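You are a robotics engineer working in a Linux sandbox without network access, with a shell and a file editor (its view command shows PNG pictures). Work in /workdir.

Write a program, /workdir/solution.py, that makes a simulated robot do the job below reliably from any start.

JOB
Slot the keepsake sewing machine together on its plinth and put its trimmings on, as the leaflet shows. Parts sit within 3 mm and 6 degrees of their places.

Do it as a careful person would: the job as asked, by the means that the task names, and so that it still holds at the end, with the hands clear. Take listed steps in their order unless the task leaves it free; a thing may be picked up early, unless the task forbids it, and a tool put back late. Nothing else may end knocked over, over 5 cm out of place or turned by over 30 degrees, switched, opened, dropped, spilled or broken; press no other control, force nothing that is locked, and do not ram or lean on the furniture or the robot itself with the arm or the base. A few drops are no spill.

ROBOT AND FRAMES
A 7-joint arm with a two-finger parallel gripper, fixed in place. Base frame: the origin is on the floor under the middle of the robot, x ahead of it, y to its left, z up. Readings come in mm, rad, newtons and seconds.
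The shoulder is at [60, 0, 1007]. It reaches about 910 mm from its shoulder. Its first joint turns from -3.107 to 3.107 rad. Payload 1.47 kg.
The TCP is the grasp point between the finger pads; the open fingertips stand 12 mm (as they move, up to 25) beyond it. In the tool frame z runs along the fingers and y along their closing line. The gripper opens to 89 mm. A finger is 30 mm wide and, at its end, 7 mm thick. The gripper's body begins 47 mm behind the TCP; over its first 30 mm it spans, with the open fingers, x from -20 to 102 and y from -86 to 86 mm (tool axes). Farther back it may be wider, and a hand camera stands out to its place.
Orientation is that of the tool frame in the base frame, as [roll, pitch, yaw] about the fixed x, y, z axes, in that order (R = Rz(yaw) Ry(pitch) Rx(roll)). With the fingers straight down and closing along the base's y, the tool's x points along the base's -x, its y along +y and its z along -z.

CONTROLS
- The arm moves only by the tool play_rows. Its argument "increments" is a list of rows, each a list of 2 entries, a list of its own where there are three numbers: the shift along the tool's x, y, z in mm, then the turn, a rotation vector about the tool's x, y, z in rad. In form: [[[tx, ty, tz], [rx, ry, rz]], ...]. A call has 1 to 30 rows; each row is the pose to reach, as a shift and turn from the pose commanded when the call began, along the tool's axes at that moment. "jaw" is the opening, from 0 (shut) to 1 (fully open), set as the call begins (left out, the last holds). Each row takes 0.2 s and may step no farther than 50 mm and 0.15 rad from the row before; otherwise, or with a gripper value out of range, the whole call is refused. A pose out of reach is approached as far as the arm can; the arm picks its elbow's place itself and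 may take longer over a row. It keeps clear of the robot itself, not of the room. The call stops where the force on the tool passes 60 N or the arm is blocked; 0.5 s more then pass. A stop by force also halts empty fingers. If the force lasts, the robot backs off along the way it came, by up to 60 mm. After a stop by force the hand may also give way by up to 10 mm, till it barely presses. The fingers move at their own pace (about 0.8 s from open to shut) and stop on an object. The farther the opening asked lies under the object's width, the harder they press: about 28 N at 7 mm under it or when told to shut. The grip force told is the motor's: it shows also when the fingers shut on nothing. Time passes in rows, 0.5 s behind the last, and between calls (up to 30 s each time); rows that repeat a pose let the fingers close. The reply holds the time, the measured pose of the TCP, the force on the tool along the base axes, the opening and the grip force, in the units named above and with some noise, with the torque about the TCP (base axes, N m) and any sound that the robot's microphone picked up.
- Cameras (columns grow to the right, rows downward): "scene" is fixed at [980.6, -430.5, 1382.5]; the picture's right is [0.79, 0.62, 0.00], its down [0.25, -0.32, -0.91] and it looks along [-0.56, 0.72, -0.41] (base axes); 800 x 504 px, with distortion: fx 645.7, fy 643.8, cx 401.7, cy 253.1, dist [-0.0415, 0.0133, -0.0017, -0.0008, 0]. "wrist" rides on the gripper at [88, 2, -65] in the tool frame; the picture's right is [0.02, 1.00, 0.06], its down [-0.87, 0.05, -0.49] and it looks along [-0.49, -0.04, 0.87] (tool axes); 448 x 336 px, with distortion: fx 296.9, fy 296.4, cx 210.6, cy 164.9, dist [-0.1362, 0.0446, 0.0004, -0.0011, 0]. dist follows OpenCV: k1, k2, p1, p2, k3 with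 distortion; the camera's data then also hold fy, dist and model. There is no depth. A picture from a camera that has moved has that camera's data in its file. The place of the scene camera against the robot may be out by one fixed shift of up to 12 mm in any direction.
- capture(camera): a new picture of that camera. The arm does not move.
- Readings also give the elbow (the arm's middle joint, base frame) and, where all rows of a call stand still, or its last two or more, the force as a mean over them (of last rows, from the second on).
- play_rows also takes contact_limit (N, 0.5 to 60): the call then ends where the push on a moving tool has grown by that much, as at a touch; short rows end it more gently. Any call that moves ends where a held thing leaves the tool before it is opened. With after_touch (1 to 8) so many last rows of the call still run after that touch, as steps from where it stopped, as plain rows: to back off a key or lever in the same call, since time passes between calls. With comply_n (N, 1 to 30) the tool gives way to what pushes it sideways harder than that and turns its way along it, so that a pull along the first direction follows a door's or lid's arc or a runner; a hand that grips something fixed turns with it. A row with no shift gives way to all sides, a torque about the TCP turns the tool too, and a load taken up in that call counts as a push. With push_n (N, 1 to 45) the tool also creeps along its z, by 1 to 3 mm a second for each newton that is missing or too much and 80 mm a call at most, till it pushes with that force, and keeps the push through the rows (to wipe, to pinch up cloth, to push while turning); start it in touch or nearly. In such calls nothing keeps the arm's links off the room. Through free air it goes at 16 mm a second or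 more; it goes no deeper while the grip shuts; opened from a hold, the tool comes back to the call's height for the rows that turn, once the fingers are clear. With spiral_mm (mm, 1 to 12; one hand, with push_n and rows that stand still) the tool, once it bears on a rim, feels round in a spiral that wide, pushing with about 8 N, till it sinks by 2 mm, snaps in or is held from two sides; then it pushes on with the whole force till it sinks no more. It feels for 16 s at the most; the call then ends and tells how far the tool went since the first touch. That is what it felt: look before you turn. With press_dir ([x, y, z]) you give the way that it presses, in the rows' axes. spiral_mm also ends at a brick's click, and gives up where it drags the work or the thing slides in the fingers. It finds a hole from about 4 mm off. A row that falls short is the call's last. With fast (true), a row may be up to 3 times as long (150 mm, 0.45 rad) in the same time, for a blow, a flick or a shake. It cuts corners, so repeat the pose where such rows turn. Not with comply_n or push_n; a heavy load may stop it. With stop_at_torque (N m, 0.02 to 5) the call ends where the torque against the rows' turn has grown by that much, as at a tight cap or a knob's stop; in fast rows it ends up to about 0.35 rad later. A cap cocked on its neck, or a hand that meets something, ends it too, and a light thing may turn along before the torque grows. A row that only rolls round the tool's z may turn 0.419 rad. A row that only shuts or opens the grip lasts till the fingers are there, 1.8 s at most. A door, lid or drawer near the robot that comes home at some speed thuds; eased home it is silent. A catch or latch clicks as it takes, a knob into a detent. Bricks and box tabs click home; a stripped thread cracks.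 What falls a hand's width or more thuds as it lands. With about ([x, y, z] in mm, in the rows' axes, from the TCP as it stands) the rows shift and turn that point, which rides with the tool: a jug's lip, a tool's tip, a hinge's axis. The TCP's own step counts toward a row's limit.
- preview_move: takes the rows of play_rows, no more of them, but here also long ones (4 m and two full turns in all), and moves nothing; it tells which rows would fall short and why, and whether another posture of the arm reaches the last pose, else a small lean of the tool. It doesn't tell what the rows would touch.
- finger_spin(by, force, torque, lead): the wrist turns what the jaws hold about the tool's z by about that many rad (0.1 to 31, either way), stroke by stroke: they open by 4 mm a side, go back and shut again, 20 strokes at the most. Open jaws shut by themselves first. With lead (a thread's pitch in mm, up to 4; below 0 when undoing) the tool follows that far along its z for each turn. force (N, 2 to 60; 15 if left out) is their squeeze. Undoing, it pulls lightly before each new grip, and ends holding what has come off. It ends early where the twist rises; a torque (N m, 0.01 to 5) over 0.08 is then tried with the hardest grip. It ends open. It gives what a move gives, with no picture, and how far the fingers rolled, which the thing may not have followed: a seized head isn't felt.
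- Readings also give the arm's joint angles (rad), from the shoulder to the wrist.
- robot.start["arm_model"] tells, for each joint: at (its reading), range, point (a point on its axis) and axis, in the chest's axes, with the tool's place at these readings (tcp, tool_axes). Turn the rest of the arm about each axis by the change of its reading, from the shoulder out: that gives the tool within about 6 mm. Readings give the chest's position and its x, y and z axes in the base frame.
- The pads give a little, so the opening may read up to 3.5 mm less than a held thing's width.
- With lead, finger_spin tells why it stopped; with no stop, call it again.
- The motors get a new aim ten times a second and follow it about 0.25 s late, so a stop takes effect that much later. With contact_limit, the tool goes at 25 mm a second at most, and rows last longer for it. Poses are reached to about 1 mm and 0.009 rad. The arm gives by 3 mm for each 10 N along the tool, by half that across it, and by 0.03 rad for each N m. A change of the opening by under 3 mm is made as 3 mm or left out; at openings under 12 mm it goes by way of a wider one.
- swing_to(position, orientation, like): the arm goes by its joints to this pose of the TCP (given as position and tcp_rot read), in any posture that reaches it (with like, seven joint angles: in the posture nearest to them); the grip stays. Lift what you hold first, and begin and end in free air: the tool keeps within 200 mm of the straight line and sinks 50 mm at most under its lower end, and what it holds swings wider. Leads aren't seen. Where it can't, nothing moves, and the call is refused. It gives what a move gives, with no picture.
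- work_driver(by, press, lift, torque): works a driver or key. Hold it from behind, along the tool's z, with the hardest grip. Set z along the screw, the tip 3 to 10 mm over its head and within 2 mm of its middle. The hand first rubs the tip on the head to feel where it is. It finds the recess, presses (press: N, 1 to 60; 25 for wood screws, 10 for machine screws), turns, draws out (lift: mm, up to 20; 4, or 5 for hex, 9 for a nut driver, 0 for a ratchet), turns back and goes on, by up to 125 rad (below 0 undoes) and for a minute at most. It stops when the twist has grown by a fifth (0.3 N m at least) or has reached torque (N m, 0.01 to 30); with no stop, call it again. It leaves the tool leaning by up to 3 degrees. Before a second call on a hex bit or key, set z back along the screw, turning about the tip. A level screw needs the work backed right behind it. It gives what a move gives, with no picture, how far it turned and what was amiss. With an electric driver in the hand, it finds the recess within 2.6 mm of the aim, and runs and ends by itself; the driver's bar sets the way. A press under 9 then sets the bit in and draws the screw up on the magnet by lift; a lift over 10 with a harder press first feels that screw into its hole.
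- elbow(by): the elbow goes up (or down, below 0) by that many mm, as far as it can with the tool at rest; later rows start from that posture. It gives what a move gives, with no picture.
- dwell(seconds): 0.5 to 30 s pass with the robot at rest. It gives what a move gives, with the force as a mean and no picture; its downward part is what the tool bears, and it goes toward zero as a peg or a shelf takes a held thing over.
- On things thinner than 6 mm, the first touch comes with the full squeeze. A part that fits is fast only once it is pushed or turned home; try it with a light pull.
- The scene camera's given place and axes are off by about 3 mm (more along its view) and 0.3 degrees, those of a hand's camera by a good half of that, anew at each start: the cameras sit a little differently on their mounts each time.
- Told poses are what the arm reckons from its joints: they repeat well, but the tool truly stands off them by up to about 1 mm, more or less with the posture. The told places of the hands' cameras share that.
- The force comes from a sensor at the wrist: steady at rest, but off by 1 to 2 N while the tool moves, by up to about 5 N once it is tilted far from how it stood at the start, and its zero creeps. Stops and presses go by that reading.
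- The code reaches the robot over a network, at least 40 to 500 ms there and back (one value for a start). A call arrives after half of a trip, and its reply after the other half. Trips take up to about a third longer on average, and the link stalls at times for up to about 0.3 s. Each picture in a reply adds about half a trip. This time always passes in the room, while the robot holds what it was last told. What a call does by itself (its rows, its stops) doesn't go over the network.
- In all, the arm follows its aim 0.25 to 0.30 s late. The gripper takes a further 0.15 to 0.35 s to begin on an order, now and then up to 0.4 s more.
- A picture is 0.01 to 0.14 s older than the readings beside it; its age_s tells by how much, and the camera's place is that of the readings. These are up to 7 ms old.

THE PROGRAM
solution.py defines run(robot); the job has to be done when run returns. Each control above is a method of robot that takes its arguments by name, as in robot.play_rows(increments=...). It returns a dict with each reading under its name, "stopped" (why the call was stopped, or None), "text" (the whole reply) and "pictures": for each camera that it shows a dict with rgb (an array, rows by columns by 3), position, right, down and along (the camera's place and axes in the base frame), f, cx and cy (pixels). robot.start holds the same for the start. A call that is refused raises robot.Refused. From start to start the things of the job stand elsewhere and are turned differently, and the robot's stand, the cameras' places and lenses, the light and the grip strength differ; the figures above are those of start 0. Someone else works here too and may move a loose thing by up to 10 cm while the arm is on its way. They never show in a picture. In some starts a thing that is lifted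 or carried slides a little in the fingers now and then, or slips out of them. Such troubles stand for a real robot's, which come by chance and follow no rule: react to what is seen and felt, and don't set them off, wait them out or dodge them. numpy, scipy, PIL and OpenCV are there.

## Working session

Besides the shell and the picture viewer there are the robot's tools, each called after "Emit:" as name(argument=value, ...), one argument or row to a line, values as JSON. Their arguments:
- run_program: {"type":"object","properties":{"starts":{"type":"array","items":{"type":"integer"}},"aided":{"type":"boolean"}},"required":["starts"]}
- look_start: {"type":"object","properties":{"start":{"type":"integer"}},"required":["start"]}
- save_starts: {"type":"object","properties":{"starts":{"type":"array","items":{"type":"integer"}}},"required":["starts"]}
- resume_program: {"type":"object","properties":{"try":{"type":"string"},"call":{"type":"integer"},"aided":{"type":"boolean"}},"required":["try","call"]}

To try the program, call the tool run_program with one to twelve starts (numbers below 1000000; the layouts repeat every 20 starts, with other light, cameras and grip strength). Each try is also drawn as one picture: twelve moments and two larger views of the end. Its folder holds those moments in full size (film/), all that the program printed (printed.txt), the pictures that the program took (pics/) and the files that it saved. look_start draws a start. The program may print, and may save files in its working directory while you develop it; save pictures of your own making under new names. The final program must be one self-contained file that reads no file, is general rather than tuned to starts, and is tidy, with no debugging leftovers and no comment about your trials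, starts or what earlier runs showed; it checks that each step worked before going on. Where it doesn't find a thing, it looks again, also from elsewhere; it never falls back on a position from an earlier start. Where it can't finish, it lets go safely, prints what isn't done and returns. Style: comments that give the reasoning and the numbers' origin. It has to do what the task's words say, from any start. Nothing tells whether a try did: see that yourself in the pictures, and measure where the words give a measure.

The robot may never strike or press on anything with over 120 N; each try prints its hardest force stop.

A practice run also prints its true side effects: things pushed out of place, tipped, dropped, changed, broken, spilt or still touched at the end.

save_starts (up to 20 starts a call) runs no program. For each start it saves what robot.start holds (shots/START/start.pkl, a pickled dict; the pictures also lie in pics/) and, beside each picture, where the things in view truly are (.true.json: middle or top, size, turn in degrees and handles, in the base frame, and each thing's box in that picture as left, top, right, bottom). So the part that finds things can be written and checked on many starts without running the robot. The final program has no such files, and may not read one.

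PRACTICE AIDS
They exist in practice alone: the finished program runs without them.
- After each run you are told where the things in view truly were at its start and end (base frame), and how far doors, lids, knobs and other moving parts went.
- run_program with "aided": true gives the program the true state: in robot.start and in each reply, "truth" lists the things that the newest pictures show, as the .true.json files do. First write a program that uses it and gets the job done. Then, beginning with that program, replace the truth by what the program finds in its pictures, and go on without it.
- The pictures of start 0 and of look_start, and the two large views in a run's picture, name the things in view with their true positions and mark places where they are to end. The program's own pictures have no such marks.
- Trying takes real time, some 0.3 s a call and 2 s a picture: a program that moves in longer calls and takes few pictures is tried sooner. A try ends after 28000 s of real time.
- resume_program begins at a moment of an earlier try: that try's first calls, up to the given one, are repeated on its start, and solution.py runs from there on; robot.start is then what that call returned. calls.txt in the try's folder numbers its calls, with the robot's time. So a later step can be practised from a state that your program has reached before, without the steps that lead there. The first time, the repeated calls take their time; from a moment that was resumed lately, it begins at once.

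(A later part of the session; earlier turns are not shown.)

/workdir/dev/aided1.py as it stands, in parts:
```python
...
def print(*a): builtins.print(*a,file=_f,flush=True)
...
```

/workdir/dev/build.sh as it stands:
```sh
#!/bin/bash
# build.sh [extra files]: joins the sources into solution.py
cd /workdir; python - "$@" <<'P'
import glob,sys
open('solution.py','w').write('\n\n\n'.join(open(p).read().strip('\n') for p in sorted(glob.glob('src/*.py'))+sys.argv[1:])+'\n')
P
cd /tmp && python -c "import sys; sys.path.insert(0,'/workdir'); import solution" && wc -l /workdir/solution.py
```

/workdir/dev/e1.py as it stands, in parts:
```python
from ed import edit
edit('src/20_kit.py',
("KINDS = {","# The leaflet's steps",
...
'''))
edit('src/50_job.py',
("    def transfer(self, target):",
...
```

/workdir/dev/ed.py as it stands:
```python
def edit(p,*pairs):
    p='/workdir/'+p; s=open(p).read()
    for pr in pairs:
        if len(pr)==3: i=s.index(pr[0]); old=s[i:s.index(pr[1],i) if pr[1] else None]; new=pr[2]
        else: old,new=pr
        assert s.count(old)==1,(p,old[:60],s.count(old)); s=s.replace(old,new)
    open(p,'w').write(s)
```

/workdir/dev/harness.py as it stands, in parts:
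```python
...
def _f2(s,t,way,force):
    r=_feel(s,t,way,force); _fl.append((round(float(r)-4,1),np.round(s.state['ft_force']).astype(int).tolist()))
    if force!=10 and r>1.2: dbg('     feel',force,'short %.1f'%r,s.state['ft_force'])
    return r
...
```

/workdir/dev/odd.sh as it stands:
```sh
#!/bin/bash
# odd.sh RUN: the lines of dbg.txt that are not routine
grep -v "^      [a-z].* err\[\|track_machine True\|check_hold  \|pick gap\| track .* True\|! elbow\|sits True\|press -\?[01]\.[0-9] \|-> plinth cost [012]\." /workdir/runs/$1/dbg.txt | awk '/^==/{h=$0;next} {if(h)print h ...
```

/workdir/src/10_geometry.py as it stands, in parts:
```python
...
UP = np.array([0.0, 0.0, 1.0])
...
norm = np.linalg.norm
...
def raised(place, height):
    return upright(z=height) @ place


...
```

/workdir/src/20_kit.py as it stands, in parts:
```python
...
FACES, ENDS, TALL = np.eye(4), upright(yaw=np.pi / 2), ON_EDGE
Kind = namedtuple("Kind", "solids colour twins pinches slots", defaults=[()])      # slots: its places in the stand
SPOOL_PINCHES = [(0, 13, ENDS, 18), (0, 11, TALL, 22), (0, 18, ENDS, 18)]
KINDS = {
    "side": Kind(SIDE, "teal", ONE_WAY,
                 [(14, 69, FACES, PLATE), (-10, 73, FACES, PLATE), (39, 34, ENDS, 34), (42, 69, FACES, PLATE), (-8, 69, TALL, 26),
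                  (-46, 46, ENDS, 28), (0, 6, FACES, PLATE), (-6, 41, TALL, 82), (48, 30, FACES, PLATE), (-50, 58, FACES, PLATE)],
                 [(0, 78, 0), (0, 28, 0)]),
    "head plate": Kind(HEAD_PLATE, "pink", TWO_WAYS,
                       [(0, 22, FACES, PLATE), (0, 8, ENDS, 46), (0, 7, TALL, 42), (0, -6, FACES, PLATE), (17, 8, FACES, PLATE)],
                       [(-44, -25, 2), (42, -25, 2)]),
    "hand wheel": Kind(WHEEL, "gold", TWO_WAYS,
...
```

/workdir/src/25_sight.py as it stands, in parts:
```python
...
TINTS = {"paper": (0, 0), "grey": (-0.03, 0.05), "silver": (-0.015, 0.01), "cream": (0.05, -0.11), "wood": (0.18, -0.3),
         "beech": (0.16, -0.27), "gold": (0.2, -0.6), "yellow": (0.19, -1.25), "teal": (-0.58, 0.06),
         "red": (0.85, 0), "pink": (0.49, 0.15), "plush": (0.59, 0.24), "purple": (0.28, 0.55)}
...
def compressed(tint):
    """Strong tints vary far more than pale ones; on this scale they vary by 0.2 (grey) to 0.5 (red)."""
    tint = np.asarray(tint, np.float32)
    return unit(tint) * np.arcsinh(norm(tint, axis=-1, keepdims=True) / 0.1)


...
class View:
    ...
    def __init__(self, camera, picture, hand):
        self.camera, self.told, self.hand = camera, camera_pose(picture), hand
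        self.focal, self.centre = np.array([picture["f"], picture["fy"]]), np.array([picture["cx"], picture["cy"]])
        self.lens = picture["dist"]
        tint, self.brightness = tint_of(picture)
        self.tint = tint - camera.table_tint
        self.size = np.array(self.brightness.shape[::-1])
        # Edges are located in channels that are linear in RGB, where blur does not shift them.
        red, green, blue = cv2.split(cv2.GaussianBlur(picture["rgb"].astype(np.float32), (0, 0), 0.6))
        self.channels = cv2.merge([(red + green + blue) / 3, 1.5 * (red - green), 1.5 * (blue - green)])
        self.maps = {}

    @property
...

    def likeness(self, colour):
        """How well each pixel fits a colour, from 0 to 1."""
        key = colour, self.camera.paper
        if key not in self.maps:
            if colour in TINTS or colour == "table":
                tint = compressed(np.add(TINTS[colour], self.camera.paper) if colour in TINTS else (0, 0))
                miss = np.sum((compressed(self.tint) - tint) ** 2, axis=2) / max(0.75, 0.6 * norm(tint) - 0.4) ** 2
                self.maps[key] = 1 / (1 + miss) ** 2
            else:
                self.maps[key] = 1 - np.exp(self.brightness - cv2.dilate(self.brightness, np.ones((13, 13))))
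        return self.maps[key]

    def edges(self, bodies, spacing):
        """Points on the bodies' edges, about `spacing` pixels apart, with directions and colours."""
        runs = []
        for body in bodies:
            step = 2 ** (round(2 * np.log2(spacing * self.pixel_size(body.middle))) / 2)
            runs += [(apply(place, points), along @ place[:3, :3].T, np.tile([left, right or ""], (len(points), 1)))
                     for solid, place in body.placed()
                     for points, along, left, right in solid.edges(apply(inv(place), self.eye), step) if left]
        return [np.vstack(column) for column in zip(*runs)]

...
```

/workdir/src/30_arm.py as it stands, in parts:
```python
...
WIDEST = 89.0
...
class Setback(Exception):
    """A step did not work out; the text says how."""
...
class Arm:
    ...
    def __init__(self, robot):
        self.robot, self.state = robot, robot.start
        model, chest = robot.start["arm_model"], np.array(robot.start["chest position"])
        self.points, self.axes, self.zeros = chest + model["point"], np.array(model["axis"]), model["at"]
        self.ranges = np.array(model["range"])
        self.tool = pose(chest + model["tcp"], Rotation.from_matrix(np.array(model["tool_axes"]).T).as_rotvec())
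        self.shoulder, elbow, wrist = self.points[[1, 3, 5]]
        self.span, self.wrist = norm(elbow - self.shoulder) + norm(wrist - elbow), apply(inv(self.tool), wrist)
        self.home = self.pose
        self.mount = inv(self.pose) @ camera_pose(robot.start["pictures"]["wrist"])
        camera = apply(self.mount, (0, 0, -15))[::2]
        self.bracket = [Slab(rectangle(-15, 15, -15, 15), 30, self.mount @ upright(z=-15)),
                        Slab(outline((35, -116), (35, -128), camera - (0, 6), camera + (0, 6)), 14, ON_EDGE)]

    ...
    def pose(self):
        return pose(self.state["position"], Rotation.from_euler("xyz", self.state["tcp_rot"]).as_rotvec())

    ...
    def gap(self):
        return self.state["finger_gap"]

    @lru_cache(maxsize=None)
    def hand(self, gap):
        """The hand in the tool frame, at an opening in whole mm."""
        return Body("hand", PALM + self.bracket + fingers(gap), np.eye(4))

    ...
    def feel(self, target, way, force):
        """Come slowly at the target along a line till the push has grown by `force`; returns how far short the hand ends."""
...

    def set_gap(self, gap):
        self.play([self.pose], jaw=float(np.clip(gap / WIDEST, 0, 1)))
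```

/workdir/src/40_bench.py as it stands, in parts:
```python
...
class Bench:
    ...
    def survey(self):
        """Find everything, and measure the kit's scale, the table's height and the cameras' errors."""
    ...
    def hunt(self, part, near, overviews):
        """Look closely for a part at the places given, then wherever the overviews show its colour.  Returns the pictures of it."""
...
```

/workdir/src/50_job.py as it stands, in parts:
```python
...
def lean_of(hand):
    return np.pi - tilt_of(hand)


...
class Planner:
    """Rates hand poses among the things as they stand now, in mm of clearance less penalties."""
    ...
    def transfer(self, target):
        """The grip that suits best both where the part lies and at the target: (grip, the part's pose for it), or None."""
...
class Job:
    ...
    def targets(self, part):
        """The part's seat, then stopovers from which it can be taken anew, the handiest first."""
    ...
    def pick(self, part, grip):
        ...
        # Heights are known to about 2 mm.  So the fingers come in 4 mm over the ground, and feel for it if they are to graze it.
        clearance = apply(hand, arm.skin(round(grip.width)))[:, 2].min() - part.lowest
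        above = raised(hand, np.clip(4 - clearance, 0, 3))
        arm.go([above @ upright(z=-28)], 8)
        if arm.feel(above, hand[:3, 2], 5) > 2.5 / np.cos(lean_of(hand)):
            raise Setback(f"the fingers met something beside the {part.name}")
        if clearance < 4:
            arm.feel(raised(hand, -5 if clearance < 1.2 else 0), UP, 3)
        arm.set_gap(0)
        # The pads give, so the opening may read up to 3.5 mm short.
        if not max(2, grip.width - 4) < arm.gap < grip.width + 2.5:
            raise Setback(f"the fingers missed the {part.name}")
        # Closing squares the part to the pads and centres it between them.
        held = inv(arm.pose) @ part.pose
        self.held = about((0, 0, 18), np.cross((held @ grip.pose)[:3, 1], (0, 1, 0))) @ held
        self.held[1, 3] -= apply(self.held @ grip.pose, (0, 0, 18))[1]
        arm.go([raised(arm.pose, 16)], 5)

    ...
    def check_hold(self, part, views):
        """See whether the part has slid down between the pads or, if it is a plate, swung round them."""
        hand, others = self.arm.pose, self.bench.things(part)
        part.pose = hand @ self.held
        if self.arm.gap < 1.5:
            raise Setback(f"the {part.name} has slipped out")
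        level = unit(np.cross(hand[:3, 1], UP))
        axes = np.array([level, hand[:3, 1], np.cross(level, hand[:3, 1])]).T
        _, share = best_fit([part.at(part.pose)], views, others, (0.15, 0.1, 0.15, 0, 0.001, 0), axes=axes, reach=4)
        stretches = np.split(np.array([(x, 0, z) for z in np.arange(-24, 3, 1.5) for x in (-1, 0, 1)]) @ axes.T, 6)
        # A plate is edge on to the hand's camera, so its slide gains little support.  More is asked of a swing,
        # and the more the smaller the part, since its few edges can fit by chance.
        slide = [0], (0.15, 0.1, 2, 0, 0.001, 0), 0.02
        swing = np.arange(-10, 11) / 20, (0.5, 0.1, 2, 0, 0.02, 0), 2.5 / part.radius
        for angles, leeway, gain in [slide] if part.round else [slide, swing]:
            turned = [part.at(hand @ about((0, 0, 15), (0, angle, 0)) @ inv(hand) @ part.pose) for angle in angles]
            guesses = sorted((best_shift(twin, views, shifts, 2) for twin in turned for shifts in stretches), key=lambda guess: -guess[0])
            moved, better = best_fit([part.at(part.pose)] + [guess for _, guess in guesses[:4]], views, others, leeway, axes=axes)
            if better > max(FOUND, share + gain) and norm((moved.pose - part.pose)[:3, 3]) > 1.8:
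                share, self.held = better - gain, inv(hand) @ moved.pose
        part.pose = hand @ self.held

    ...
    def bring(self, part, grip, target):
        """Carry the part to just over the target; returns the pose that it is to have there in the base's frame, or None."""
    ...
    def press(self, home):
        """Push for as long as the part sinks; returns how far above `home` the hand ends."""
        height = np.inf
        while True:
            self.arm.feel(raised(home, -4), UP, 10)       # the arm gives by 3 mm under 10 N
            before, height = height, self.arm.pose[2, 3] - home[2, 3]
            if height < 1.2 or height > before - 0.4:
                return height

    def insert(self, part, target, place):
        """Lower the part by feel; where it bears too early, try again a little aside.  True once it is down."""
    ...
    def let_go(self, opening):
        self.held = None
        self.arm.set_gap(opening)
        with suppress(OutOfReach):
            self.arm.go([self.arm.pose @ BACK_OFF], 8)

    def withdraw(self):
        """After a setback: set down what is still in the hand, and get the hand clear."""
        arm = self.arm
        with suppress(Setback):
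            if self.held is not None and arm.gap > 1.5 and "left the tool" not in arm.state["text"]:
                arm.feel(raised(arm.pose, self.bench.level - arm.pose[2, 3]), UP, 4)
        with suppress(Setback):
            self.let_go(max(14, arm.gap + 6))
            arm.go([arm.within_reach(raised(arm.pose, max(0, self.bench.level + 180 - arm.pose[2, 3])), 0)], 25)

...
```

Emit:
run_program(
  starts=[91],
  aided=true,
)

```text
start 91: the program crashed; ended at 155 s after 91 calls; force stops 0; side effects: none; picture: runs/021_start91/film.png
truly, at the start (base frame, mm): slotted plinth middle [434.0, 332.0, 758.0], turned 130.0 degrees; machine side middle [306.0, 517.0, 797.0], turned -39.0 degrees; machine side middle [277.0, 480.0, 797.0], turned -39.0 degrees; pink head plate middle [271.0, 419.0, 769.0], turned -39.0 degrees; hand wheel middle [207.0, 471.0, 772.0], turned -39.0 degrees; heart sign middle [208.0, 405.0, 769.0], turned 141.0 degrees; spool deck middle [478.0, 164.0, 755.0], turned 77.0 degrees; yellow miniature spool middle [303.0, 264.0, 755.0], turned -22.0 degrees; purple miniature spool middle [396.0, 147.0, 755.0], turned 52.0 degrees; pink pincushion middle [631.0, 208.0, 757.0], turned 33.0 degrees; silver thimble middle [380.0, 230.0, 755.0], turned 54.0 degrees; keepsake leaflet middle [518.0, 474.0, 892.0], turned -47.0 degrees; grey rest middle [564.0, 185.0, 753.0], turned -65.0 degrees; grey parts stand middle [255.0, 463.0, 752.0], turned -39.0 degrees
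truly, at the end (base frame, mm): slotted plinth middle [434.0, 332.0, 758.0], turned 130.0 degrees; machine side middle [305.0, 517.0, 797.0], turned -38.0 degrees; machine side middle [276.0, 480.0, 797.0], turned -38.0 degrees; pink head plate middle [271.0, 419.0, 769.0], turned -38.0 degrees; hand wheel middle [206.0, 471.0, 772.0], turned -39.0 degrees; heart sign middle [208.0, 404.0, 769.0], turned 142.0 degrees; spool deck middle [478.0, 164.0, 755.0], turned 77.0 degrees; yellow miniature spool middle [303.0, 264.0, 755.0], turned -22.0 degrees; purple miniature spool middle [396.0, 147.0, 755.0], turned 52.0 degrees; pink pincushion middle [631.0, 208.0, 757.0], turned 33.0 degrees; silver thimble middle [380.0, 230.0, 755.0], turned 54.0 degrees; grey parts stand middle [254.0, 463.0, 752.0], turned -38.0 degrees; small cream petal ring middle [101.0, 588.0, 753.0], turned 17.0 degrees; leaf spray middle [209.0, 662.0, 751.0], turned -52.0 degrees; large red petal ring middle [48.0, 655.0, 754.0], turned -29.0 degrees; keepsake leaflet middle [518.0, 474.0, 892.0], turned -47.0 degrees
heart sign 51.5
   asked 48.3 gap 51.6 F 17.9 [0.1, -0.2, 0.7] []
   asked 0.0 gap 51.6 F 27.3 [0.3, -0.2, 0.8] []
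hand wheel 49.6
   asked 46.4 gap 49.7 F 18.2 [0.1, 0.3, 0.4] []
   asked 0.0 gap 49.7 F 27.6 [0.1, -0.2, 0.3] []
Traceback (most recent call last):
  File "solution.py", line 1845, in run
    grip,p.pose=P.transfer(T[2 if i==2 else 1]); W[0]=grip.width; print(p.name,'%.1f'%grip.width)
    ^^^^^^^^^^^
TypeError: cannot unpack non-iterable NoneType object
```

```bash
cd /workdir && cat > dev/t_crush.py <<'P'
import resource
def run(robot):
    job=Job(robot); b=job.bench; arm=job.arm; b.survey()
    def say(*a):
        s=arm.state; print(*a,'gap',s['finger_gap'],'F',s['gripper_force'],s['ft_force'],'z %.1f'%(s['position'][2]-b.level),[l for l in s['text'].split('\n') if l.startswith('heard')],flush=True)
    old=arm.set_gap; W=[0]; D=[[99]]
    def graded(g):
        if g: return old(g)
        for d in D[0]:
            old(max(0,W[0]-d)); say('   asked %.1f'%(W[0]-d))
    arm.set_gap=graded
    p=b.parts[2]; P=Planner(b,p); t=job.targets(p)[4]
    grip,p.pose=P.transfer(t); job.pick(p,grip)
    place=job.bring(p,grip,t); job.insert(p,t,place); p.pose=t.base.pose@place; job.let_go(grip.opening)
    p.kind=p.kind._replace(pinches=p.kind.pinches[1:2])
    for n in range(5):
        D[0]=[[3.2],[4.5],[3.2,5,7,99],[99],[99]][n]
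        try:
            if not n: b.hunt(p,[p.middle],[])
            t=job.targets(p)[2]; grip,p.pose=Planner(b,p).transfer(t); W[0]=grip.width; print('flat, lean %.2f w %.1f'%(lean_of(p.pose@grip.pose),W[0]))
            job.pick(p,grip); job.withdraw()
        except Setback as s: say(s); job.withdraw(); break
    for _ in range(40): arm.state=robot.dwell(seconds=1.5)
    print('went on; max RSS MB',resource.getrusage(resource.RUSAGE_SELF).ru_maxrss//1024,resource.getrlimit(resource.RLIMIT_AS),resource.getrlimit(resource.RLIMIT_CPU),resource.getrlimit(resource.RLIMIT_DATA))
P
dev/build.sh dev/t_crush.py
```

```text
1855 /workdir/solution.py
```

Emit:
run_program(
  starts=[91],
  aided=true,
)

```text
start 91: the program crashed; ended at 100 s after 48 calls; force stops 0; side effects: keep head broken; keep head is still touched; picture: runs/022_start91/film.png
truly, at the start (base frame, mm): slotted plinth middle [434.0, 332.0, 758.0], turned 130.0 degrees; machine side middle [306.0, 517.0, 797.0], turned -39.0 degrees; machine side middle [277.0, 480.0, 797.0], turned -39.0 degrees; pink head plate middle [271.0, 419.0, 769.0], turned -39.0 degrees; hand wheel middle [207.0, 471.0, 772.0], turned -39.0 degrees; heart sign middle [208.0, 405.0, 769.0], turned 141.0 degrees; spool deck middle [478.0, 164.0, 755.0], turned 77.0 degrees; yellow miniature spool middle [303.0, 264.0, 755.0], turned -22.0 degrees; purple miniature spool middle [396.0, 147.0, 755.0], turned 52.0 degrees; pink pincushion middle [631.0, 208.0, 757.0], turned 33.0 degrees; silver thimble middle [380.0, 230.0, 755.0], turned 54.0 degrees; keepsake leaflet middle [518.0, 474.0, 892.0], turned -47.0 degrees; grey rest middle [564.0, 185.0, 753.0], turned -65.0 degrees; grey parts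 stand middle [255.0, 463.0, 752.0], turned -39.0 degrees
truly, at the end (base frame, mm): slotted plinth middle [434.0, 332.0, 758.0], turned 130.0 degrees; machine side middle [306.0, 517.0, 797.0], turned -39.0 degrees; machine side middle [277.0, 480.0, 797.0], turned -39.0 degrees; pink head plate middle [271.0, 419.0, 769.0], turned -39.0 degrees; hand wheel middle [207.0, 471.0, 772.0], turned -39.0 degrees; heart sign middle [208.0, 405.0, 769.0], turned 141.0 degrees; spool deck middle [478.0, 164.0, 755.0], turned 77.0 degrees; yellow miniature spool middle [303.0, 264.0, 755.0], turned -22.0 degrees; purple miniature spool middle [396.0, 147.0, 755.0], turned 52.0 degrees; pink pincushion middle [631.0, 208.0, 757.0], turned 33.0 degrees; silver thimble middle [380.0, 230.0, 755.0], turned 54.0 degrees; grey parts stand middle [255.0, 463.0, 752.0], turned -39.0 degrees; small cream petal ring middle [101.0, 588.0, 753.0], turned 17.0 degrees; keepsake leaflet middle [518.0, 474.0, 892.0], turned -47.0 degrees; leaf spray middle [209.0, 662.0, 751.0], turned -52.0 degrees; large red petal ring middle [48.0, 655.0, 754.0], turned -29.0 degrees
   asked -99.0 gap 31.2 F 22.8 [-0.1, -0.8, 3.9] z 45.0 ['heard: crack']
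Traceback (most recent call last):
  File "solution.py", line 1844, in run
    grip,p.pose=P.transfer(t); job.pick(p,grip)
                               ~~~~~~~~^^^^^^^^
  File "solution.py", line 1622, in pick
    raise Setback(f"the fingers missed the {part.name}")
<run_path>.Setback: the fingers missed the head plate
```

```bash
cd /workdir; cat > dev/t_crush.py <<'P'
import resource
def run(robot):
    job=Job(robot); b=job.bench; arm=job.arm; b.survey()
    old=arm.set_gap; W=[0]; D=[[99]]
    def graded(g):
        if g: return old(g)
        for d in D[0]:
            old(max(0,W[0]-d)); s=arm.state; c='crack' in s['text']
            print(' d%g:%g/%gN%s'%(d,s['finger_gap'],s['gripper_force'],' CRACK'*c),end='')
            if c: break
            old(W[0]+8)
        print(flush=True); raise Setback('')
    arm.set_gap=graded
    for i,k in ((9,0),(3,1),(4,1),(4,2),(0,5),(2,1)):
        p=b.parts[i]; p.kind=p.kind._replace(pinches=KINDS[p.name].pinches[k:k+1]); P=Planner(b,p)
        D[0]=[2,3.2,4.5,6,8,99] if i==2 else [99]
        plan=next((x for t in job.targets(p)[2:] if (x:=P.transfer(t))),None)
        if not plan: print(p.name,k,'no plan'); continue
        grip,p.pose=plan; W[0]=grip.width; print(p.name,'%.1f'%W[0],end='')
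        try: job.pick(p,grip)
        except Setback as s: job.withdraw()
    for _ in range(40): arm.state=robot.dwell(seconds=1.5)
    print('went on; max RSS MB',resource.getrusage(resource.RUSAGE_SELF).ru_maxrss//1024,resource.getrlimit(resource.RLIMIT_AS),resource.getrlimit(resource.RLIMIT_CPU),resource.getrlimit(resource.RLIMIT_DATA))
P
dev/build.sh dev/t_crush.py
```

```text
1854 /workdir/solution.py
```

Emit:
run_program(
  starts=[91,62,85],
  aided=true,
)

```text
start 91: the program ran to its end; ended at 326 s after 163 calls; force stops 0; side effects: keep head broken; picture: runs/023_start91/film.png
truly, at the start (base frame, mm): slotted plinth middle [434.0, 332.0, 758.0], turned 130.0 degrees; machine side middle [306.0, 517.0, 797.0], turned -39.0 degrees; machine side middle [277.0, 480.0, 797.0], turned -39.0 degrees; pink head plate middle [271.0, 419.0, 769.0], turned -39.0 degrees; hand wheel middle [207.0, 471.0, 772.0], turned -39.0 degrees; heart sign middle [208.0, 405.0, 769.0], turned 141.0 degrees; spool deck middle [478.0, 164.0, 755.0], turned 77.0 degrees; yellow miniature spool middle [303.0, 264.0, 755.0], turned -22.0 degrees; purple miniature spool middle [396.0, 147.0, 755.0], turned 52.0 degrees; pink pincushion middle [631.0, 208.0, 757.0], turned 33.0 degrees; silver thimble middle [380.0, 230.0, 755.0], turned 54.0 degrees; keepsake leaflet middle [518.0, 474.0, 892.0], turned -47.0 degrees; grey rest middle [564.0, 185.0, 753.0], turned -65.0 degrees; grey parts stand middle [255.0, 463.0, 752.0], turned -39.0 degrees
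truly, at the end (base frame, mm): slotted plinth middle [434.0, 332.0, 758.0], turned 130.0 degrees; machine side middle [307.0, 517.0, 797.0], turned -38.0 degrees; machine side middle [278.0, 478.0, 797.0], turned -38.0 degrees; pink head plate middle [273.0, 418.0, 769.0], turned -39.0 degrees; hand wheel middle [208.0, 470.0, 772.0], turned -38.0 degrees; heart sign middle [209.0, 404.0, 769.0], turned 142.0 degrees; spool deck middle [478.0, 164.0, 755.0], turned 77.0 degrees; yellow miniature spool middle [303.0, 264.0, 755.0], turned -22.0 degrees; purple miniature spool middle [396.0, 147.0, 755.0], turned 52.0 degrees; pink pincushion middle [631.0, 208.0, 757.0], turned 33.0 degrees; silver thimble middle [380.0, 230.0, 755.0], turned 54.0 degrees; grey parts stand middle [255.0, 463.0, 752.0], turned -38.0 degrees; keepsake leaflet middle [518.0, 474.0, 892.0], turned -47.0 degrees; small cream petal ring middle [101.0, 588.0, 753.0], turned 17.0 degrees; leaf spray middle [209.0, 662.0, 751.0], turned -52.0 degrees; large red petal ring middle [48.0, 655.0, 754.0], turned -29.0 degrees
heart sign 51.5 d99:51.6/27.5N
hand wheel 49.6 d99:49.7/27.7N
spool deck 51.5 d99:50.9/27.5N
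spool deck 2 no plan
side 26.7 d99:26.9/28.4N
head plate 43.8 d2:43.2/3.2N d3.2:42.7/8N d4.5:41.5/11.3N d6:40.3/10.5N d8:38.9/12.5N CRACK
went on; max RSS MB 357 (-1, -1) (-1, -1) (-1, -1)

start 62: the program ran to its end; ended at 304 s after 163 calls; force stops 0; side effects: keep head broken; picture: runs/023_start62/film.png
truly, at the start (base frame, mm): slotted plinth middle [411.0, 382.0, 747.0], turned -35.0 degrees; machine side middle [263.0, 517.0, 785.0], turned -55.0 degrees; machine side middle [224.0, 489.0, 785.0], turned -55.0 degrees; pink head plate middle [155.0, 501.0, 757.0], turned 125.0 degrees; hand wheel middle [202.0, 433.0, 760.0], turned 125.0 degrees; heart sign middle [137.0, 437.0, 758.0], turned 125.0 degrees; spool deck middle [556.0, 314.0, 744.0], turned 16.0 degrees; yellow miniature spool middle [274.0, 291.0, 744.0], turned -101.0 degrees; purple miniature spool middle [562.0, 163.0, 744.0], turned -83.0 degrees; pink pincushion middle [458.0, 210.0, 746.0], turned -158.0 degrees; silver thimble middle [434.0, 460.0, 743.0], turned 60.0 degrees; grey rest middle [535.0, 241.0, 740.0], turned -88.0 degrees
truly, at the end (base frame, mm): slotted plinth middle [411.0, 382.0, 747.0], turned -35.0 degrees; machine side middle [263.0, 517.0, 785.0], turned -55.0 degrees; machine side middle [224.0, 490.0, 785.0], turned -55.0 degrees; pink head plate middle [154.0, 501.0, 757.0], turned 125.0 degrees; hand wheel middle [201.0, 434.0, 760.0], turned 125.0 degrees; heart sign middle [137.0, 437.0, 758.0], turned 125.0 degrees; spool deck middle [556.0, 314.0, 744.0], turned 16.0 degrees; yellow miniature spool middle [274.0, 291.0, 744.0], turned -101.0 degrees; purple miniature spool middle [562.0, 163.0, 744.0], turned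 -83.0 degrees; pink pincushion middle [458.0, 210.0, 746.0], turned -158.0 degrees; silver thimble middle [434.0, 460.0, 743.0], turned 60.0 degrees; grey parts stand middle [198.0, 480.0, 741.0], turned -55.0 degrees; small cream petal ring middle [31.0, 528.0, 742.0], turned 36.0 degrees; leaf spray middle [109.0, 633.0, 739.0], turned -33.0 degrees; large red petal ring middle [-40.0, 575.0, 742.0], turned -10.0 degrees; small purple petal ring middle [13.0, 665.0, 741.0], turned 13.0 degrees
heart sign 51.5 d99:51.6/27.7N
hand wheel 49.6 d99:49.6/27.5N
spool deck 51.5 d99:50.4/27N
spool deck 2 no plan
side 26.7 d99:26.8/27.8N
head plate 43.9 d2:43.2/3.3N d3.2:43.2/4.9N d4.5:42.8/7.9N d6:42/11.3N d8:40.4/13.4N d99:32.4/21.5N CRACK
went on; max RSS MB 359 (-1, -1) (-1, -1) (-1, -1)

start 85: the program ran to its end; ended at 341 s after 168 calls; force stops 0; side effects: none; picture: runs/023_start85/film.png
truly, at the start (base frame, mm): slotted plinth middle [554.0, 261.0, 762.0], turned -103.0 degrees; machine side middle [482.0, 458.0, 799.0], turned -43.0 degrees; machine side middle [450.0, 424.0, 799.0], turned -43.0 degrees; pink head plate middle [382.0, 421.0, 772.0], turned 137.0 degrees; hand wheel middle [440.0, 366.0, 775.0], turned 137.0 degrees; heart sign middle [378.0, 357.0, 772.0], turned 137.0 degrees; spool deck middle [618.0, 9.0, 759.0], turned 43.0 degrees; yellow miniature spool middle [690.0, 271.0, 759.0], turned 173.0 degrees; purple miniature spool middle [543.0, 98.0, 759.0], turned 22.0 degrees; pink pincushion middle [585.0, 76.0, 761.0], turned -36.0 degrees; silver thimble middle [668.0, 137.0, 758.0], turned -168.0 degrees
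truly, at the end (base frame, mm): slotted plinth middle [554.0, 261.0, 762.0], turned -103.0 degrees; machine side middle [482.0, 458.0, 799.0], turned -43.0 degrees; machine side middle [450.0, 424.0, 799.0], turned -43.0 degrees; pink head plate middle [382.0, 421.0, 772.0], turned 137.0 degrees; hand wheel middle [440.0, 366.0, 775.0], turned 137.0 degrees; heart sign middle [378.0, 356.0, 772.0], turned 137.0 degrees; spool deck middle [619.0, 9.0, 759.0], turned 43.0 degrees; yellow miniature spool middle [690.0, 271.0, 759.0], turned 173.0 degrees; purple miniature spool middle [543.0, 98.0, 759.0], turned 22.0 degrees; pink pincushion middle [585.0, 76.0, 761.0], turned -36.0 degrees; silver thimble middle [668.0, 137.0, 758.0], turned -168.0 degrees; grey parts stand middle [427.0, 410.0, 756.0], turned -43.0 degrees; small cream petal ring middle [289.0, 524.0, 756.0], turned 15.0 degrees; leaf spray middle [400.0, 593.0, 754.0], turned -54.0 degrees; large red petal ring middle [239.0, 593.0, 757.0], turned -31.0 degrees; small purple petal ring middle [321.0, 658.0, 756.0], turned -8.0 degrees
heart sign 50.2 d99:50.5/27.7N
hand wheel 48.3 d99:48.5/27.6N
spool deck 50.2 d99:49.2/27.4N
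spool deck 2 no plan
side 26.0 d99:26/27.9N
head plate 42.8 d2:42.5/3.5N d3.2:42/6.7N d4.5:42/10.1N d6:41.5/15.8N d8:41.2/21N d99:40/23.1N
went on; max RSS MB 358 (-1, -1) (-1, -1) (-1, -1)
```

```bash
cd /workdir && cat dev/surv5.py; sed -n 1,20p src/10_geometry.py; sed -n 95,331p src/10_geometry.py
```

```text
import lib
from lib import *
K={'side':'machine side','yellow spool':'yellow mini','purple spool':'purple mini'}
_sm=Bench.standing_matches
def sm(s,t,v):
    for f in _sm(s,t,v): fits.setdefault(t.name[:4],[]).append(round(float(f[1]),2)); yield f
Bench.standing_matches=sm
for r in sys.argv[1:]:
    log=load('/workdir/runs/'+r); b=Bench(FakeRobot(log[0][1])); it=iter(log[1:]); t=time.time(); fits={}
    def look(name='wrist'):
        n,rep=next(it); b.arm.state=rep; return b.view(name,rep['pictures'][name])
    b.look=look; b.arm.go=lambda *a:None; b.arm.lift_elbow=lambda *a:None
    b.survey(); T=[t for _,rep in log[:12] for t in rep['truth']]
    print(r,'%.0fs'%(time.time()-t),{k:fits[k] for k in ('spoo','yell','purp','thim','pinc','rest')})
    print('  ',[None if x.pose is None else round(float(min(norm(t['centre']-x.middle) for t in T if K.get(x.name,x.name) in t['name'])),1) for x in [b.plinth,b.stand,b.rest]+b.parts],flush=True)
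"""Assemble the keepsake sewing machine in the order of its leaflet.

The kit is modelled from measured outlines.  Its parts are found by matching
those models to the camera pictures, grips are chosen by their clearance, and
each part is pressed home by feel and then looked at.  Lengths are in mm,
angles in rad, forces in N; poses are 4 x 4 matrices in the base frame.
"""
import copy
import itertools
from collections import namedtuple
from contextlib import suppress
from functools import lru_cache

import cv2
import numpy as np
from scipy import ndimage
from scipy.spatial.transform import Rotation

# ---------------------------------------------------------------------- poses

        for a in np.linspace(0, np.pi / 2, 6):
            points.append(here + corner[2] * (back * (1 - np.sin(a)) + on * (1 - np.cos(a))))
    return np.array([p for p, q in zip(points, points[1:] + points[:1]) if norm(p - q) > 1e-6])


def rectangle(x0, x1, y0, y1, *radius):
    return outline((x0, y0, *radius), (x1, y0, *radius), (x1, y1, *radius), (x0, y1, *radius))


def arc(x, y, radius, start=0.0, end=2 * np.pi * 31 / 32):
    angles = np.linspace(start, end, 32)
    return np.c_[x + radius * np.cos(angles), y + radius * np.sin(angles)]


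def walk(polygon, spacing):
    """Evenly spaced points round a closed polygon, and its direction at each."""
    steps = np.roll(polygon, -1, axis=0) - polygon
    ends = np.cumsum(norm(steps, axis=1))
    count = max(6, int(ends[-1] / spacing))
    way = (np.arange(count) + 0.5) * ends[-1] / count
    i = np.searchsorted(ends, way)
    along = unit(steps[i])
    return polygon[i] + steps[i] - along * (ends[i] - way)[:, None], along


class Region:
    """Signed distance to a polygon with holes, from a table."""

    def __init__(self, polygon, holes=()):
        size = np.ptp(polygon, axis=0).max()
        self.cell = max(0.1, size / 600)
        self.low = polygon.min(axis=0) - 12
        shape = ((polygon.max(axis=0) + 12 - self.low) / self.cell).astype(int)
        mask = np.zeros(shape[::-1], np.uint8)
        for value, ring in [(1, polygon)] + [(0, hole) for hole in holes]:
            cv2.fillPoly(mask, [np.rint((ring - self.low) / self.cell).astype(np.int32)], value)
        outside, inside = (cv2.distanceTransform(m, cv2.DIST_L2, 5) for m in (1 - mask, mask))
        self.table = (outside - inside + mask) * self.cell
        self.last = shape - 1

    def distance(self, x, y):
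        i, j = (x - self.low[0]) / self.cell, (y - self.low[1]) / self.cell
        ci, cj = np.clip(i, 0, self.last[0]), np.clip(j, 0, self.last[1])
        near = self.table[(cj + 0.5).astype(int), (ci + 0.5).astype(int)]
        beyond = np.hypot(i - ci, j - cj) * self.cell
        return np.where(beyond > 0, np.sqrt(near ** 2 + beyond * (beyond + 24)), near)


class Solid:
    """A shape in its own frame (`place` within its thing).

    `edges` yields what an eye sees as (points, directions, colour on the left, colour on the
    right), where None stands for whatever lies behind.
    """

    def __init__(self, place, low, high):
        self.place, self.low, self.high = place, np.array(low, float), np.array(high, float)
        self.corners = np.array(list(itertools.product(*zip(low, high))))

    def moved(self, motion):
        twin = copy.copy(self)
        twin.place = motion @ self.place
        return twin

    def hides(self, points, eye, margin):
        """Which sight lines pass through the solid, grown by the margin."""
        lines = 0.85 * (eye - points) + 1e-9       # they end short of the camera's own housing
        cuts = np.array([self.low - margin - points, self.high + margin - points]) / lines
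        enter, leave = np.maximum(cuts.min(axis=0).max(axis=1), 0), np.minimum(cuts.max(axis=0).min(axis=1), 1)
        hidden = enter < leave
        if hidden.any():
            shares = np.linspace(enter[hidden], leave[hidden], 14)[1:-1, :, None]
            hidden[hidden] = self.distance(points[hidden] + shares * lines[hidden]).min(axis=0) < margin
        return hidden


class Slab(Solid):
    """An anticlockwise outline of some thickness, with holes and painted marks."""

    def __init__(self, polygon, thickness, place, face=None, rim=None, holes=(), marks=()):
        self.polygon, self.half = polygon, thickness / 2
        super().__init__(place, (*polygon.min(axis=0), -self.half), (*polygon.max(axis=0), self.half))
        self.face, self.rim = face, rim or face
        self.marks = [(hole, "dark", face) for hole in holes] + list(marks)
        self.region = Region(polygon, holes)

    def distance(self, points):
        flat = self.region.distance(points[..., 0], points[..., 1])
        deep = np.abs(points[..., 2]) - self.half
        return np.where((flat > 0) & (deep > 0), np.hypot(flat, deep), np.maximum(flat, deep))

    @lru_cache(maxsize=None)
    def rings(self, spacing):
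        return [walk(ring, spacing) for ring in [self.polygon] + [mark[0] for mark in self.marks]]

    def edges(self, eye, spacing):
        near = np.sign(eye[2]) or 1.0

        def on_face(points, along, side):
            return np.insert(points, 2, side * self.half, axis=1), np.insert(near * along, 2, 0, axis=1)

        (points, along), *marks = self.rings(spacing)
        # The two edges of a rim that looks narrower than the spacing blur into one.
        outward = np.sum((eye[:2] - points) * along[:, ::-1] * (1, -1), axis=1)
        rim_seen = outward / np.hypot(outward, eye[2]) > min(0.65 * spacing / self.half, 0.9)
        yield *on_face(points[~rim_seen], along[~rim_seen], near), self.face, None
        yield *on_face(points[rim_seen], -along[rim_seen], near), self.rim, self.face if abs(eye[2]) > 2 * self.half else None
        yield *on_face(points[rim_seen], along[rim_seen], -near), self.rim, None
        # Where the rim turns away from the eye, an edge runs across it.
        sides = np.roll(self.polygon, -1, axis=0) - self.polygon
        facing = (np.sum((eye[:2] - self.polygon) * sides[:, ::-1] * (1, -1), axis=1) > 0).astype(int)
        change = np.roll(facing, 1) - facing
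        for level in (-0.5, 0, 0.5):
            yield np.insert(self.polygon[change != 0], 2, level * self.half, axis=1), np.outer(change[change != 0], UP), self.rim, None
        if abs(eye[2]) > 0.3 * norm(eye):       # marks blur away at a grazing view
            for ring, (_, inner, outer) in zip(marks, self.marks):
                yield *on_face(*ring, near), inner, outer

    @lru_cache(maxsize=None)
    def skin(self, spacing):
        """Points all over the surface."""
        rim = np.vstack([walk(self.polygon, spacing)[0], self.polygon])
        levels = np.linspace(-self.half, self.half, int(2 * self.half / spacing) + 2)
        axes = [np.arange(a + spacing / 2, b, spacing) for a, b in zip(self.low[:2], self.high[:2])]
        face = np.array(list(itertools.product(*axes)))
        face = face[self.region.distance(*face.T) < 0]
        return np.vstack([np.insert(rim, 2, z, axis=1) for z in levels] + [np.insert(face, 2, z, axis=1) for z in levels[[0, -1]]])


class Turned(Solid):
    """A solid of revolution; its profile runs from the foot to the top as (radius, height, colour onward)."""

    def __init__(self, profile, x=0.0, y=0.0):
        self.profile = np.array([row[:2] for row in profile], float)
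        self.colours = [row[2] for row in profile[:-1]]
        radius, heights = self.profile[:, 0].max(), self.profile[:, 1]
        super().__init__(upright(x, y), (-radius, -radius, heights.min()), (radius, radius, heights.max()))
        self.region = Region(np.vstack([self.profile, self.profile[::-1] * (-1, 1)]))

    def distance(self, points):
        return self.region.distance(np.hypot(points[..., 0], points[..., 1]), points[..., 2])

    @staticmethod
    def around(radius, height, angle):
        return np.stack(np.broadcast_arrays(radius * np.cos(angle), radius * np.sin(angle), height), axis=-1)

    def edges(self, eye, spacing):
        reach, heading = np.hypot(*eye[:2]) + 1e-9, np.arctan2(eye[1], eye[0])
        steps = np.diff(self.profile, axis=0)
        normals = unit(steps)[:, ::-1] * (1, -1)
        offsets = normals[:, 1] * eye[2] - np.sum(normals * self.profile[:-1], axis=1)
        for i, colour in enumerate(self.colours):
            # A band faces the eye where normal_r * reach * cos(angle - heading) + offset > 0.
            if abs(offsets[i]) < abs(normals[i, 0]) * reach and norm(steps[i]) > spacing / 2:
                shares = np.arange(spacing / 2, norm(steps[i]), spacing) / norm(steps[i])
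                radii, heights = (self.profile[i] + shares[:, None] * steps[i]).T
                for way in (1, -1):
                    angle = np.full(len(shares), heading + way * np.arccos(-offsets[i] / (normals[i, 0] * reach)))
                    yield self.around(radii, heights, angle), way * self.around(*unit(steps[i]), angle), colour, None
            if i:
                angle = np.linspace(0, 2 * np.pi, max(8, int(2 * np.pi * self.profile[i, 0] / spacing)), endpoint=False)
                points, along = self.around(*self.profile[i], angle), self.around(1, 0, angle + np.pi / 2)
                below, above = (normals[k, 0] * reach * np.cos(angle - heading) + offsets[k] > 0 for k in (i - 1, i))
                yield points[above & ~below], along[above & ~below], colour, None
                yield points[below & ~above], -along[below & ~above], self.colours[i - 1], None
                if colour != self.colours[i - 1] or normals[i] @ normals[i - 1] < 0.6:
                    yield points[above & below], along[above & below], colour, self.colours[i - 1]

    @lru_cache(maxsize=None)
    def skin(self, spacing):
        radii, heights = np.vstack([walk(self.profile, spacing)[0], self.profile]).T
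        return np.vstack([self.around(radii, heights, angle) for angle in np.arange(0, 2 * np.pi, spacing / self.high[0])])


class Body:
    """A thing made of solids, with its pose (None while unknown) and the scale of its model."""

    def __init__(self, name, solids, place=None, scale=1.0, colour=None):
        self.name, self.solids, self.pose, self.scale, self.colour = name, solids, place, scale, colour
        self.round = isinstance(solids[0], Turned)
        corners = np.vstack([apply(solid.place, solid.corners) for solid in solids])
        self.low, self.high = corners.min(axis=0), corners.max(axis=0)

    def at(self, place):
        twin = copy.copy(self)
        twin.pose = place
        return twin

    def point(self, model_points):
        return apply(self.pose, self.scale * np.asarray(model_points, float))

    def frame(self, x, y, z, yaw=0.0):
        return self.pose @ upright(x * self.scale, y * self.scale, z * self.scale, yaw)

    @property
    def middle(self):
        return self.point((self.low + self.high) / 2)

    @property
    def radius(self):
        return self.scale * norm(self.high - self.low) / 2

    @property
    def lowest(self):
        return self.skin()[:, 2].min()

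    def placed(self):
        """Each solid with the map from its own frame to the base frame."""
        scaled = self.pose * (self.scale, self.scale, self.scale, 1)
        return [(solid, scaled @ solid.place) for solid in self.solids]

    def skin(self, spacing=3):
        return np.vstack([apply(place, solid.skin(spacing)) for solid, place in self.placed()])

    def distance(self, points):
        return self.scale * np.min([solid.distance(apply(inv(place), points)) for solid, place in self.placed()], axis=0)

    def surrounds(self, points, margin):
        """Which points lie within the body's box, grown by the margin."""
        local = (points - self.middle) @ self.pose[:3, :3]
        return np.all(np.abs(local) < self.scale * (self.high - self.low) / 2 + margin, axis=1)

    def overlap(self, others):
        """The share of this body's bulk that lies within other bodies."""
        points = self.point(list(itertools.product(*np.linspace(self.low, self.high, 11)[1:-1].T)))
        points = points[self.distance(points) < 0]
        near = [other for other in others if norm(other.middle - self.middle) < other.radius + self.radius]
        return np.any([other.distance(points) < 0 for other in near], axis=0).mean()

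    def hides(self, points, eye, margin):
        hidden = np.zeros(len(points), bool)
        near = norm(np.cross(unit(points - eye), self.middle - eye), axis=1) < self.radius + margin
        if near.any():
            for solid, place in self.placed():
                back = inv(place)
                hidden[near] |= solid.hides(apply(back, points[near]), apply(back, eye), margin)
        return hidden
```

```bash
cd /workdir/dev && python - <<'P'
from ed import edit
edit('src/25_sight.py',("        self.maps = {}\n",""),
("    def likeness(self, colour):","    def edges(self, bodies, spacing):",'''    def likeness(self, colour):
        """How well each pixel fits a colour, from 0 to 1."""
        return self.likeness_against(self.camera.paper, colour)

    @lru_cache(maxsize=96)
    def likeness_against(self, paper, colour):
        if colour not in TINTS and colour != "table":
            return 1 - np.exp(self.brightness - cv2.dilate(self.brightness, np.ones((13, 13))))
        tint = compressed(np.add(TINTS[colour], paper) if colour in TINTS else (0, 0))
        miss = np.sum((compressed(self.tint) - tint) ** 2, axis=2) / max(0.75, 0.6 * norm(tint) - 0.4) ** 2
        return 1 / (1 + miss) ** 2

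'''))
edit('src/20_kit.py',('''Kind = namedtuple("Kind", "solids colour twins pinches slots", defaults=[()])      # slots: its places in the stand
''','''# Slots are a plate's places in the stand; a frail part buckles when it is squeezed hard edge to edge.
Kind = namedtuple("Kind", "solids colour twins pinches slots frail", defaults=[(), False])
'''),("[(-44, -25, 2), (42, -25, 2)]),","[(-44, -25, 2), (42, -25, 2)], frail=True),"))
edit('src/30_arm.py',("        self.robot, self.state = robot, robot.start\n","        self.robot, self.state, self.asked_gap = robot, robot.start, WIDEST\n"),
('''        return self.state["finger_gap"]
''','''        return self.state["finger_gap"]

    @property
    def holds(self):
        return self.gap > self.asked_gap + 1.2
'''),
("    def set_gap(self, gap):\n","    def set_gap(self, gap):\n        self.asked_gap = gap\n"))
edit('src/50_job.py',('''        arm.set_gap(0)
        # The pads give, so the opening may read up to 3.5 mm short.
        if not max(2, grip.width - 4) < arm.gap < grip.width + 2.5:
''','''        # A frail part cracks when it is squashed by 5 mm; with the jaws set 4.5 mm under its width it is held with about 10 N.
        arm.set_gap(max(0, grip.width - 4.5) if part.kind.frail else 0)
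        # The pads give, so the opening may read up to 3.5 mm short.
        if not (arm.holds and grip.width - 4 < arm.gap < grip.width + 2.5):
'''),
("        if self.arm.gap < 1.5:\n","        if not self.arm.holds:\n"),
("self.held is not None and arm.gap > 1.5 and","self.held is not None and arm.holds and"),
('''        height = np.inf
        while True:
            self.arm.feel(raised(home, -4), UP, 10)       # the arm gives by 3 mm under 10 N
''','''        height, force = np.inf, float(np.clip(self.arm.state["gripper_force"] / 2, 4, 10))       # so that the pads do not slide
        while True:
            self.arm.feel(raised(home, -4), UP, force)       # the arm gives by 3 mm under 10 N
'''))
edit('dev/harness.py',("    if force!=10 and r>1.2:","    if force in(3,4,5) and r>1.2:"))
P
sed -i 's/,\[(k\[0\].*$/)/' mem.py; python mem.py; ./odd.sh 020_start104 150 | grep -v identify | head -90
```

```text
imports (78, 78)
src (113, 113)
log (120, 176)
survey (287, 287) 42.33871412277222
  [e0 p12] survey level 730.9 scale 0.933 [0.6, 0.64, 0.88, 0.52, 0.47, 0.43, 0.43, 0.46, 0.69, 0.58, 0.52, 0.6, 0.56, 0.65, 0.48] err[ 1.4 -1.3 -0.8]
== side t=53 real=292 [ 0.3  0.6  0.3  1.2 -0.1  1.3  2.5]
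  SETBACK TEST DROP at 0.50 z=864 gap 12.0
  [e4 p20] take_stock lost: side (22s)
  [e17 p23] hunt side err[ 0.7 -0.8 -0.9] t0/0 (13s)
== hand wheel t=290 real=550 [ 0.7  0.2  0.1  2.  -0.   1.   0. ]
  SETBACK TEST DROP at 1.00 z=898 gap 12.0
  [e49 p55] take_stock lost: hand wheel (29s)
  [e59 p58] hunt hand wheel err[ 1.6 -1.  -0. ] t111/112 (14s)
  [e61 p58] transfer hand wheel -> plinth cost 7.7 w49 open59 lean 1.00 room 4.0
     ! swing_to [] None z=1081
     press 19.7 (19.4, [0, 0, 1]) (19.7, [0, 0, 2])
     press 17.1 (17.7, [1, -1, 2]) (16.9, [0, 0, 2]) (17.1, [-1, 0, 2])
     press 20.3 (20.6, [0, 0, 2]) (20.4, [0, 0, 1])
     press 17.5 (17.5, [0, 0, 2]) (17.5, [0, 0, 2])
     press 20.0 (20.0, [0, 0, 2]) (20.0, [0, 0, 2])
     press 19.9 (19.8, [0, 0, 2]) (19.9, [0, 0, 2])
     press 17.3 (17.2, [0, 0, 1]) (17.3, [0, 0, 1])
     press 20.4 (20.5, [0, 0, 2]) (20.4, [0, 0, 1])
     press 17.5 (17.7, [0, 0, 0]) (17.5, [0, 0, 1])
     press 28.9 (28.9, [0, 0, 1]) (29.0, [0, 0, 2])
     press 17.3 (17.8, [-1, 0, 2]) (17.3, [0, 0, 2]) (17.3, [-1, 0, 2])
     TRUTH moved slotted plinth [ 3. -2.  0.] tilt 0
     TRUTH moved pink head plate [ 3. -2.  0.] tilt 0
     press 20.0 (29.8, [0, 0, 2]) (20.0, [0, 0, 2]) (20.0, [0, 0, 1])
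     press 17.3 (17.2, [0, 0, 1]) (17.3, [0, 0, 1])
     press 20.5 (20.3, [0, 0, 2]) (20.5, [0, 0, 2])
     press 28.1 (28.5, [0, 0, 2]) (28.2, [-1, 0, 0])
     press 18.7 (19.7, [-1, 0, 1]) (19.1, [0, 0, 1]) (18.7, [-1, 0, 1])
     TRUTH moved slotted plinth [ 3. -3.  0.] tilt 0
     TRUTH moved pink head plate [ 3. -3.  0.] tilt 0
     press 28.5 (28.6, [0, 0, 2]) (28.5, [0, 0, 2])
     press 17.2 (17.3, [0, 0, 1]) (17.2, [0, 0, 2])
     press 20.3 (20.2, [0, 0, 2]) (20.3, [0, 0, 2])
     press 18.7 (19.0, [0, 0, 1]) (18.7, [0, 0, 1])
     press 20.1 (20.0, [0, 0, 2]) (20.1, [-1, 1, 2])
     TRUTH moved slotted plinth [ 2. -2.  0.] tilt 0
     press 2.5 (2.5, [0, -1, 1]) (2.5, [1, 0, 0])
  [e110 p111] hunt hand wheel err[-0.3 -2.7 -1.2] t90/90 (11s)
  [e112 p111] transfer hand wheel -> plinth cost 7.3 w49 open59 lean 0.79 room 1.8
     feel 3 short 5.6 [1.6, -0.4, 0.6]
     press 18.8 (19.1, [0, 0, 2]) (18.8, [0, 0, 2])
     TRUTH moved pink head plate [ 2. -2.  0.] tilt 0
     press 18.3 (18.6, [0, 0, 2]) (18.3, [0, 0, 2])
     press 19.3 (18.8, [0, 0, 2]) (19.3, [-1, 0, 2])
     press 16.8 (17.4, [0, 0, 1]) (16.8, [0, 0, 1]) (16.8, [0, 0, 2])
     press 18.6 (19.0, [0, 0, 2]) (18.6, [0, 0, 2])
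     press 18.1 (18.4, [0, 0, 2]) (18.1, [0, 0, 2])
     press 18.1 (18.3, [0, 0, 2]) (18.1, [0, 0, 2])
     press 19.0 (19.3, [0, 0, 2]) (19.1, [0, 0, 3])
     press 16.8 (18.0, [0, 0, 1]) (17.5, [0, 0, 1]) (17.0, [0, 0, 2]) (16.8, [-1, 0, 2])
     TRUTH moved slotted plinth [ 2. -2.  0.] tilt 0
     press 17.3 (27.3, [0, 0, 2]) (26.4, [0, 0, 0]) (17.6, [0, 0, 2]) (17.4, [0, 0, 2])
     press 17.8 (17.7, [0, 0, 2]) (17.8, [0, 0, 2])
     TRUTH moved pink head plate [ 3. -2.  0.] tilt 0
     press 19.0 (19.4, [0, 0, 2]) (19.0, [0, 0, 2])
     press 19.7 (19.3, [0, 0, 2]) (19.7, [0, 0, 2])
     press 19.4 (19.3, [0, 0, 2]) (19.4, [0, 0, 2])
     press 25.7 (27.4, [0, 0, 2]) (25.9, [0, 0, 2]) (25.7, [-1, 0, 2])
     press 17.2 (17.5, [0, 0, 2]) (17.2, [0, 0, 2])
     TRUTH moved slotted plinth [ 4. -3.  0.] tilt 0
     TRUTH moved pink head plate [ 2. -2.  0.] tilt 0
     press 18.6 (18.2, [0, 0, 2]) (18.6, [0, 0, 2])
     press 16.9 (16.7, [0, 0, 2]) (16.9, [0, 0, 2])
     press 19.4 (19.7, [0, 0, 2]) (19.2, [0, 0, 2]) (19.4, [0, 0, 2])
     press 17.6 (17.8, [-1, 0, 3]) (17.7, [0, 0, 2])
     press 19.4 (19.0, [-1, 0, 3]) (19.4, [-1, 0, 2])
     TRUTH moved slotted plinth [ 2. -2.  0.] tilt 0
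     TRUTH moved pink head plate [ 2. -2.  0.] tilt 0
  [e161 p164] hunt hand wheel err[ 0.3 -2.  -1.2] t90/90 (8s)
  [e163 p164] transfer hand wheel -> plinth cost 7.3 w49 open59 lean 0.79 room 1.8
     feel 3 short 5.9 [0.6, -1.0, 1.1]
     press 16.4 (18.4, [0, 0, 2]) (16.3, [-1, -1, 2]) (16.4, [-1, 0, 3])
     press 19.2 (19.3, [0, 0, 3]) (19.2, [-1, 0, 3])
     press 19.0 (19.1, [0, -1, 2]) (19.0, [0, 0, 3])
     press 16.4 (17.4, [0, 0, 2]) (16.4, [0, -1, 2]) (16.4, [0, -1, 3])
     press 18.6 (18.7, [-1, 0, 2]) (18.8, [-1, 0, 3])
     press 18.8 (18.7, [-1, 0, 3]) (18.8, [-1, -1, 3])
     TRUTH moved slotted plinth [ 2. -2.  0.] tilt 0
     TRUTH moved pink head plate [ 3. -3.  0.] tilt 0
     press 16.2 (16.3, [-1, 0, 2]) (16.2, [0, -1, 3])
     press 19.2 (19.4, [-1, 0, 2]) (19.3, [-1, 0, 3])
     press 16.5 (17.4, [-1, 0, 2]) (16.7, [0, 0, 2]) (16.5, [-1, 0, 3])
     press 16.1 (16.9, [0, 0, 2]) (16.4, [-1, 0, 3]) (16.1, [-1, 0, 3])
     press 16.2 (16.5, [-1, 0, 2]) (16.2, [-1, -1, 3])
     TRUTH moved slotted plinth [ 3. -3.  0.] tilt 0
     TRUTH moved pink head plate [4. 0. 0.] tilt 0
     press 19.8 (20.2, [-1, 0, 3]) (19.9, [-1, 0, 3])
     TRUTH moved pink head plate [-1. -3.  0.] tilt 0
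     press 16.4 (16.4, [-1, 0, 3]) (16.4, [-1, 0, 3])
```

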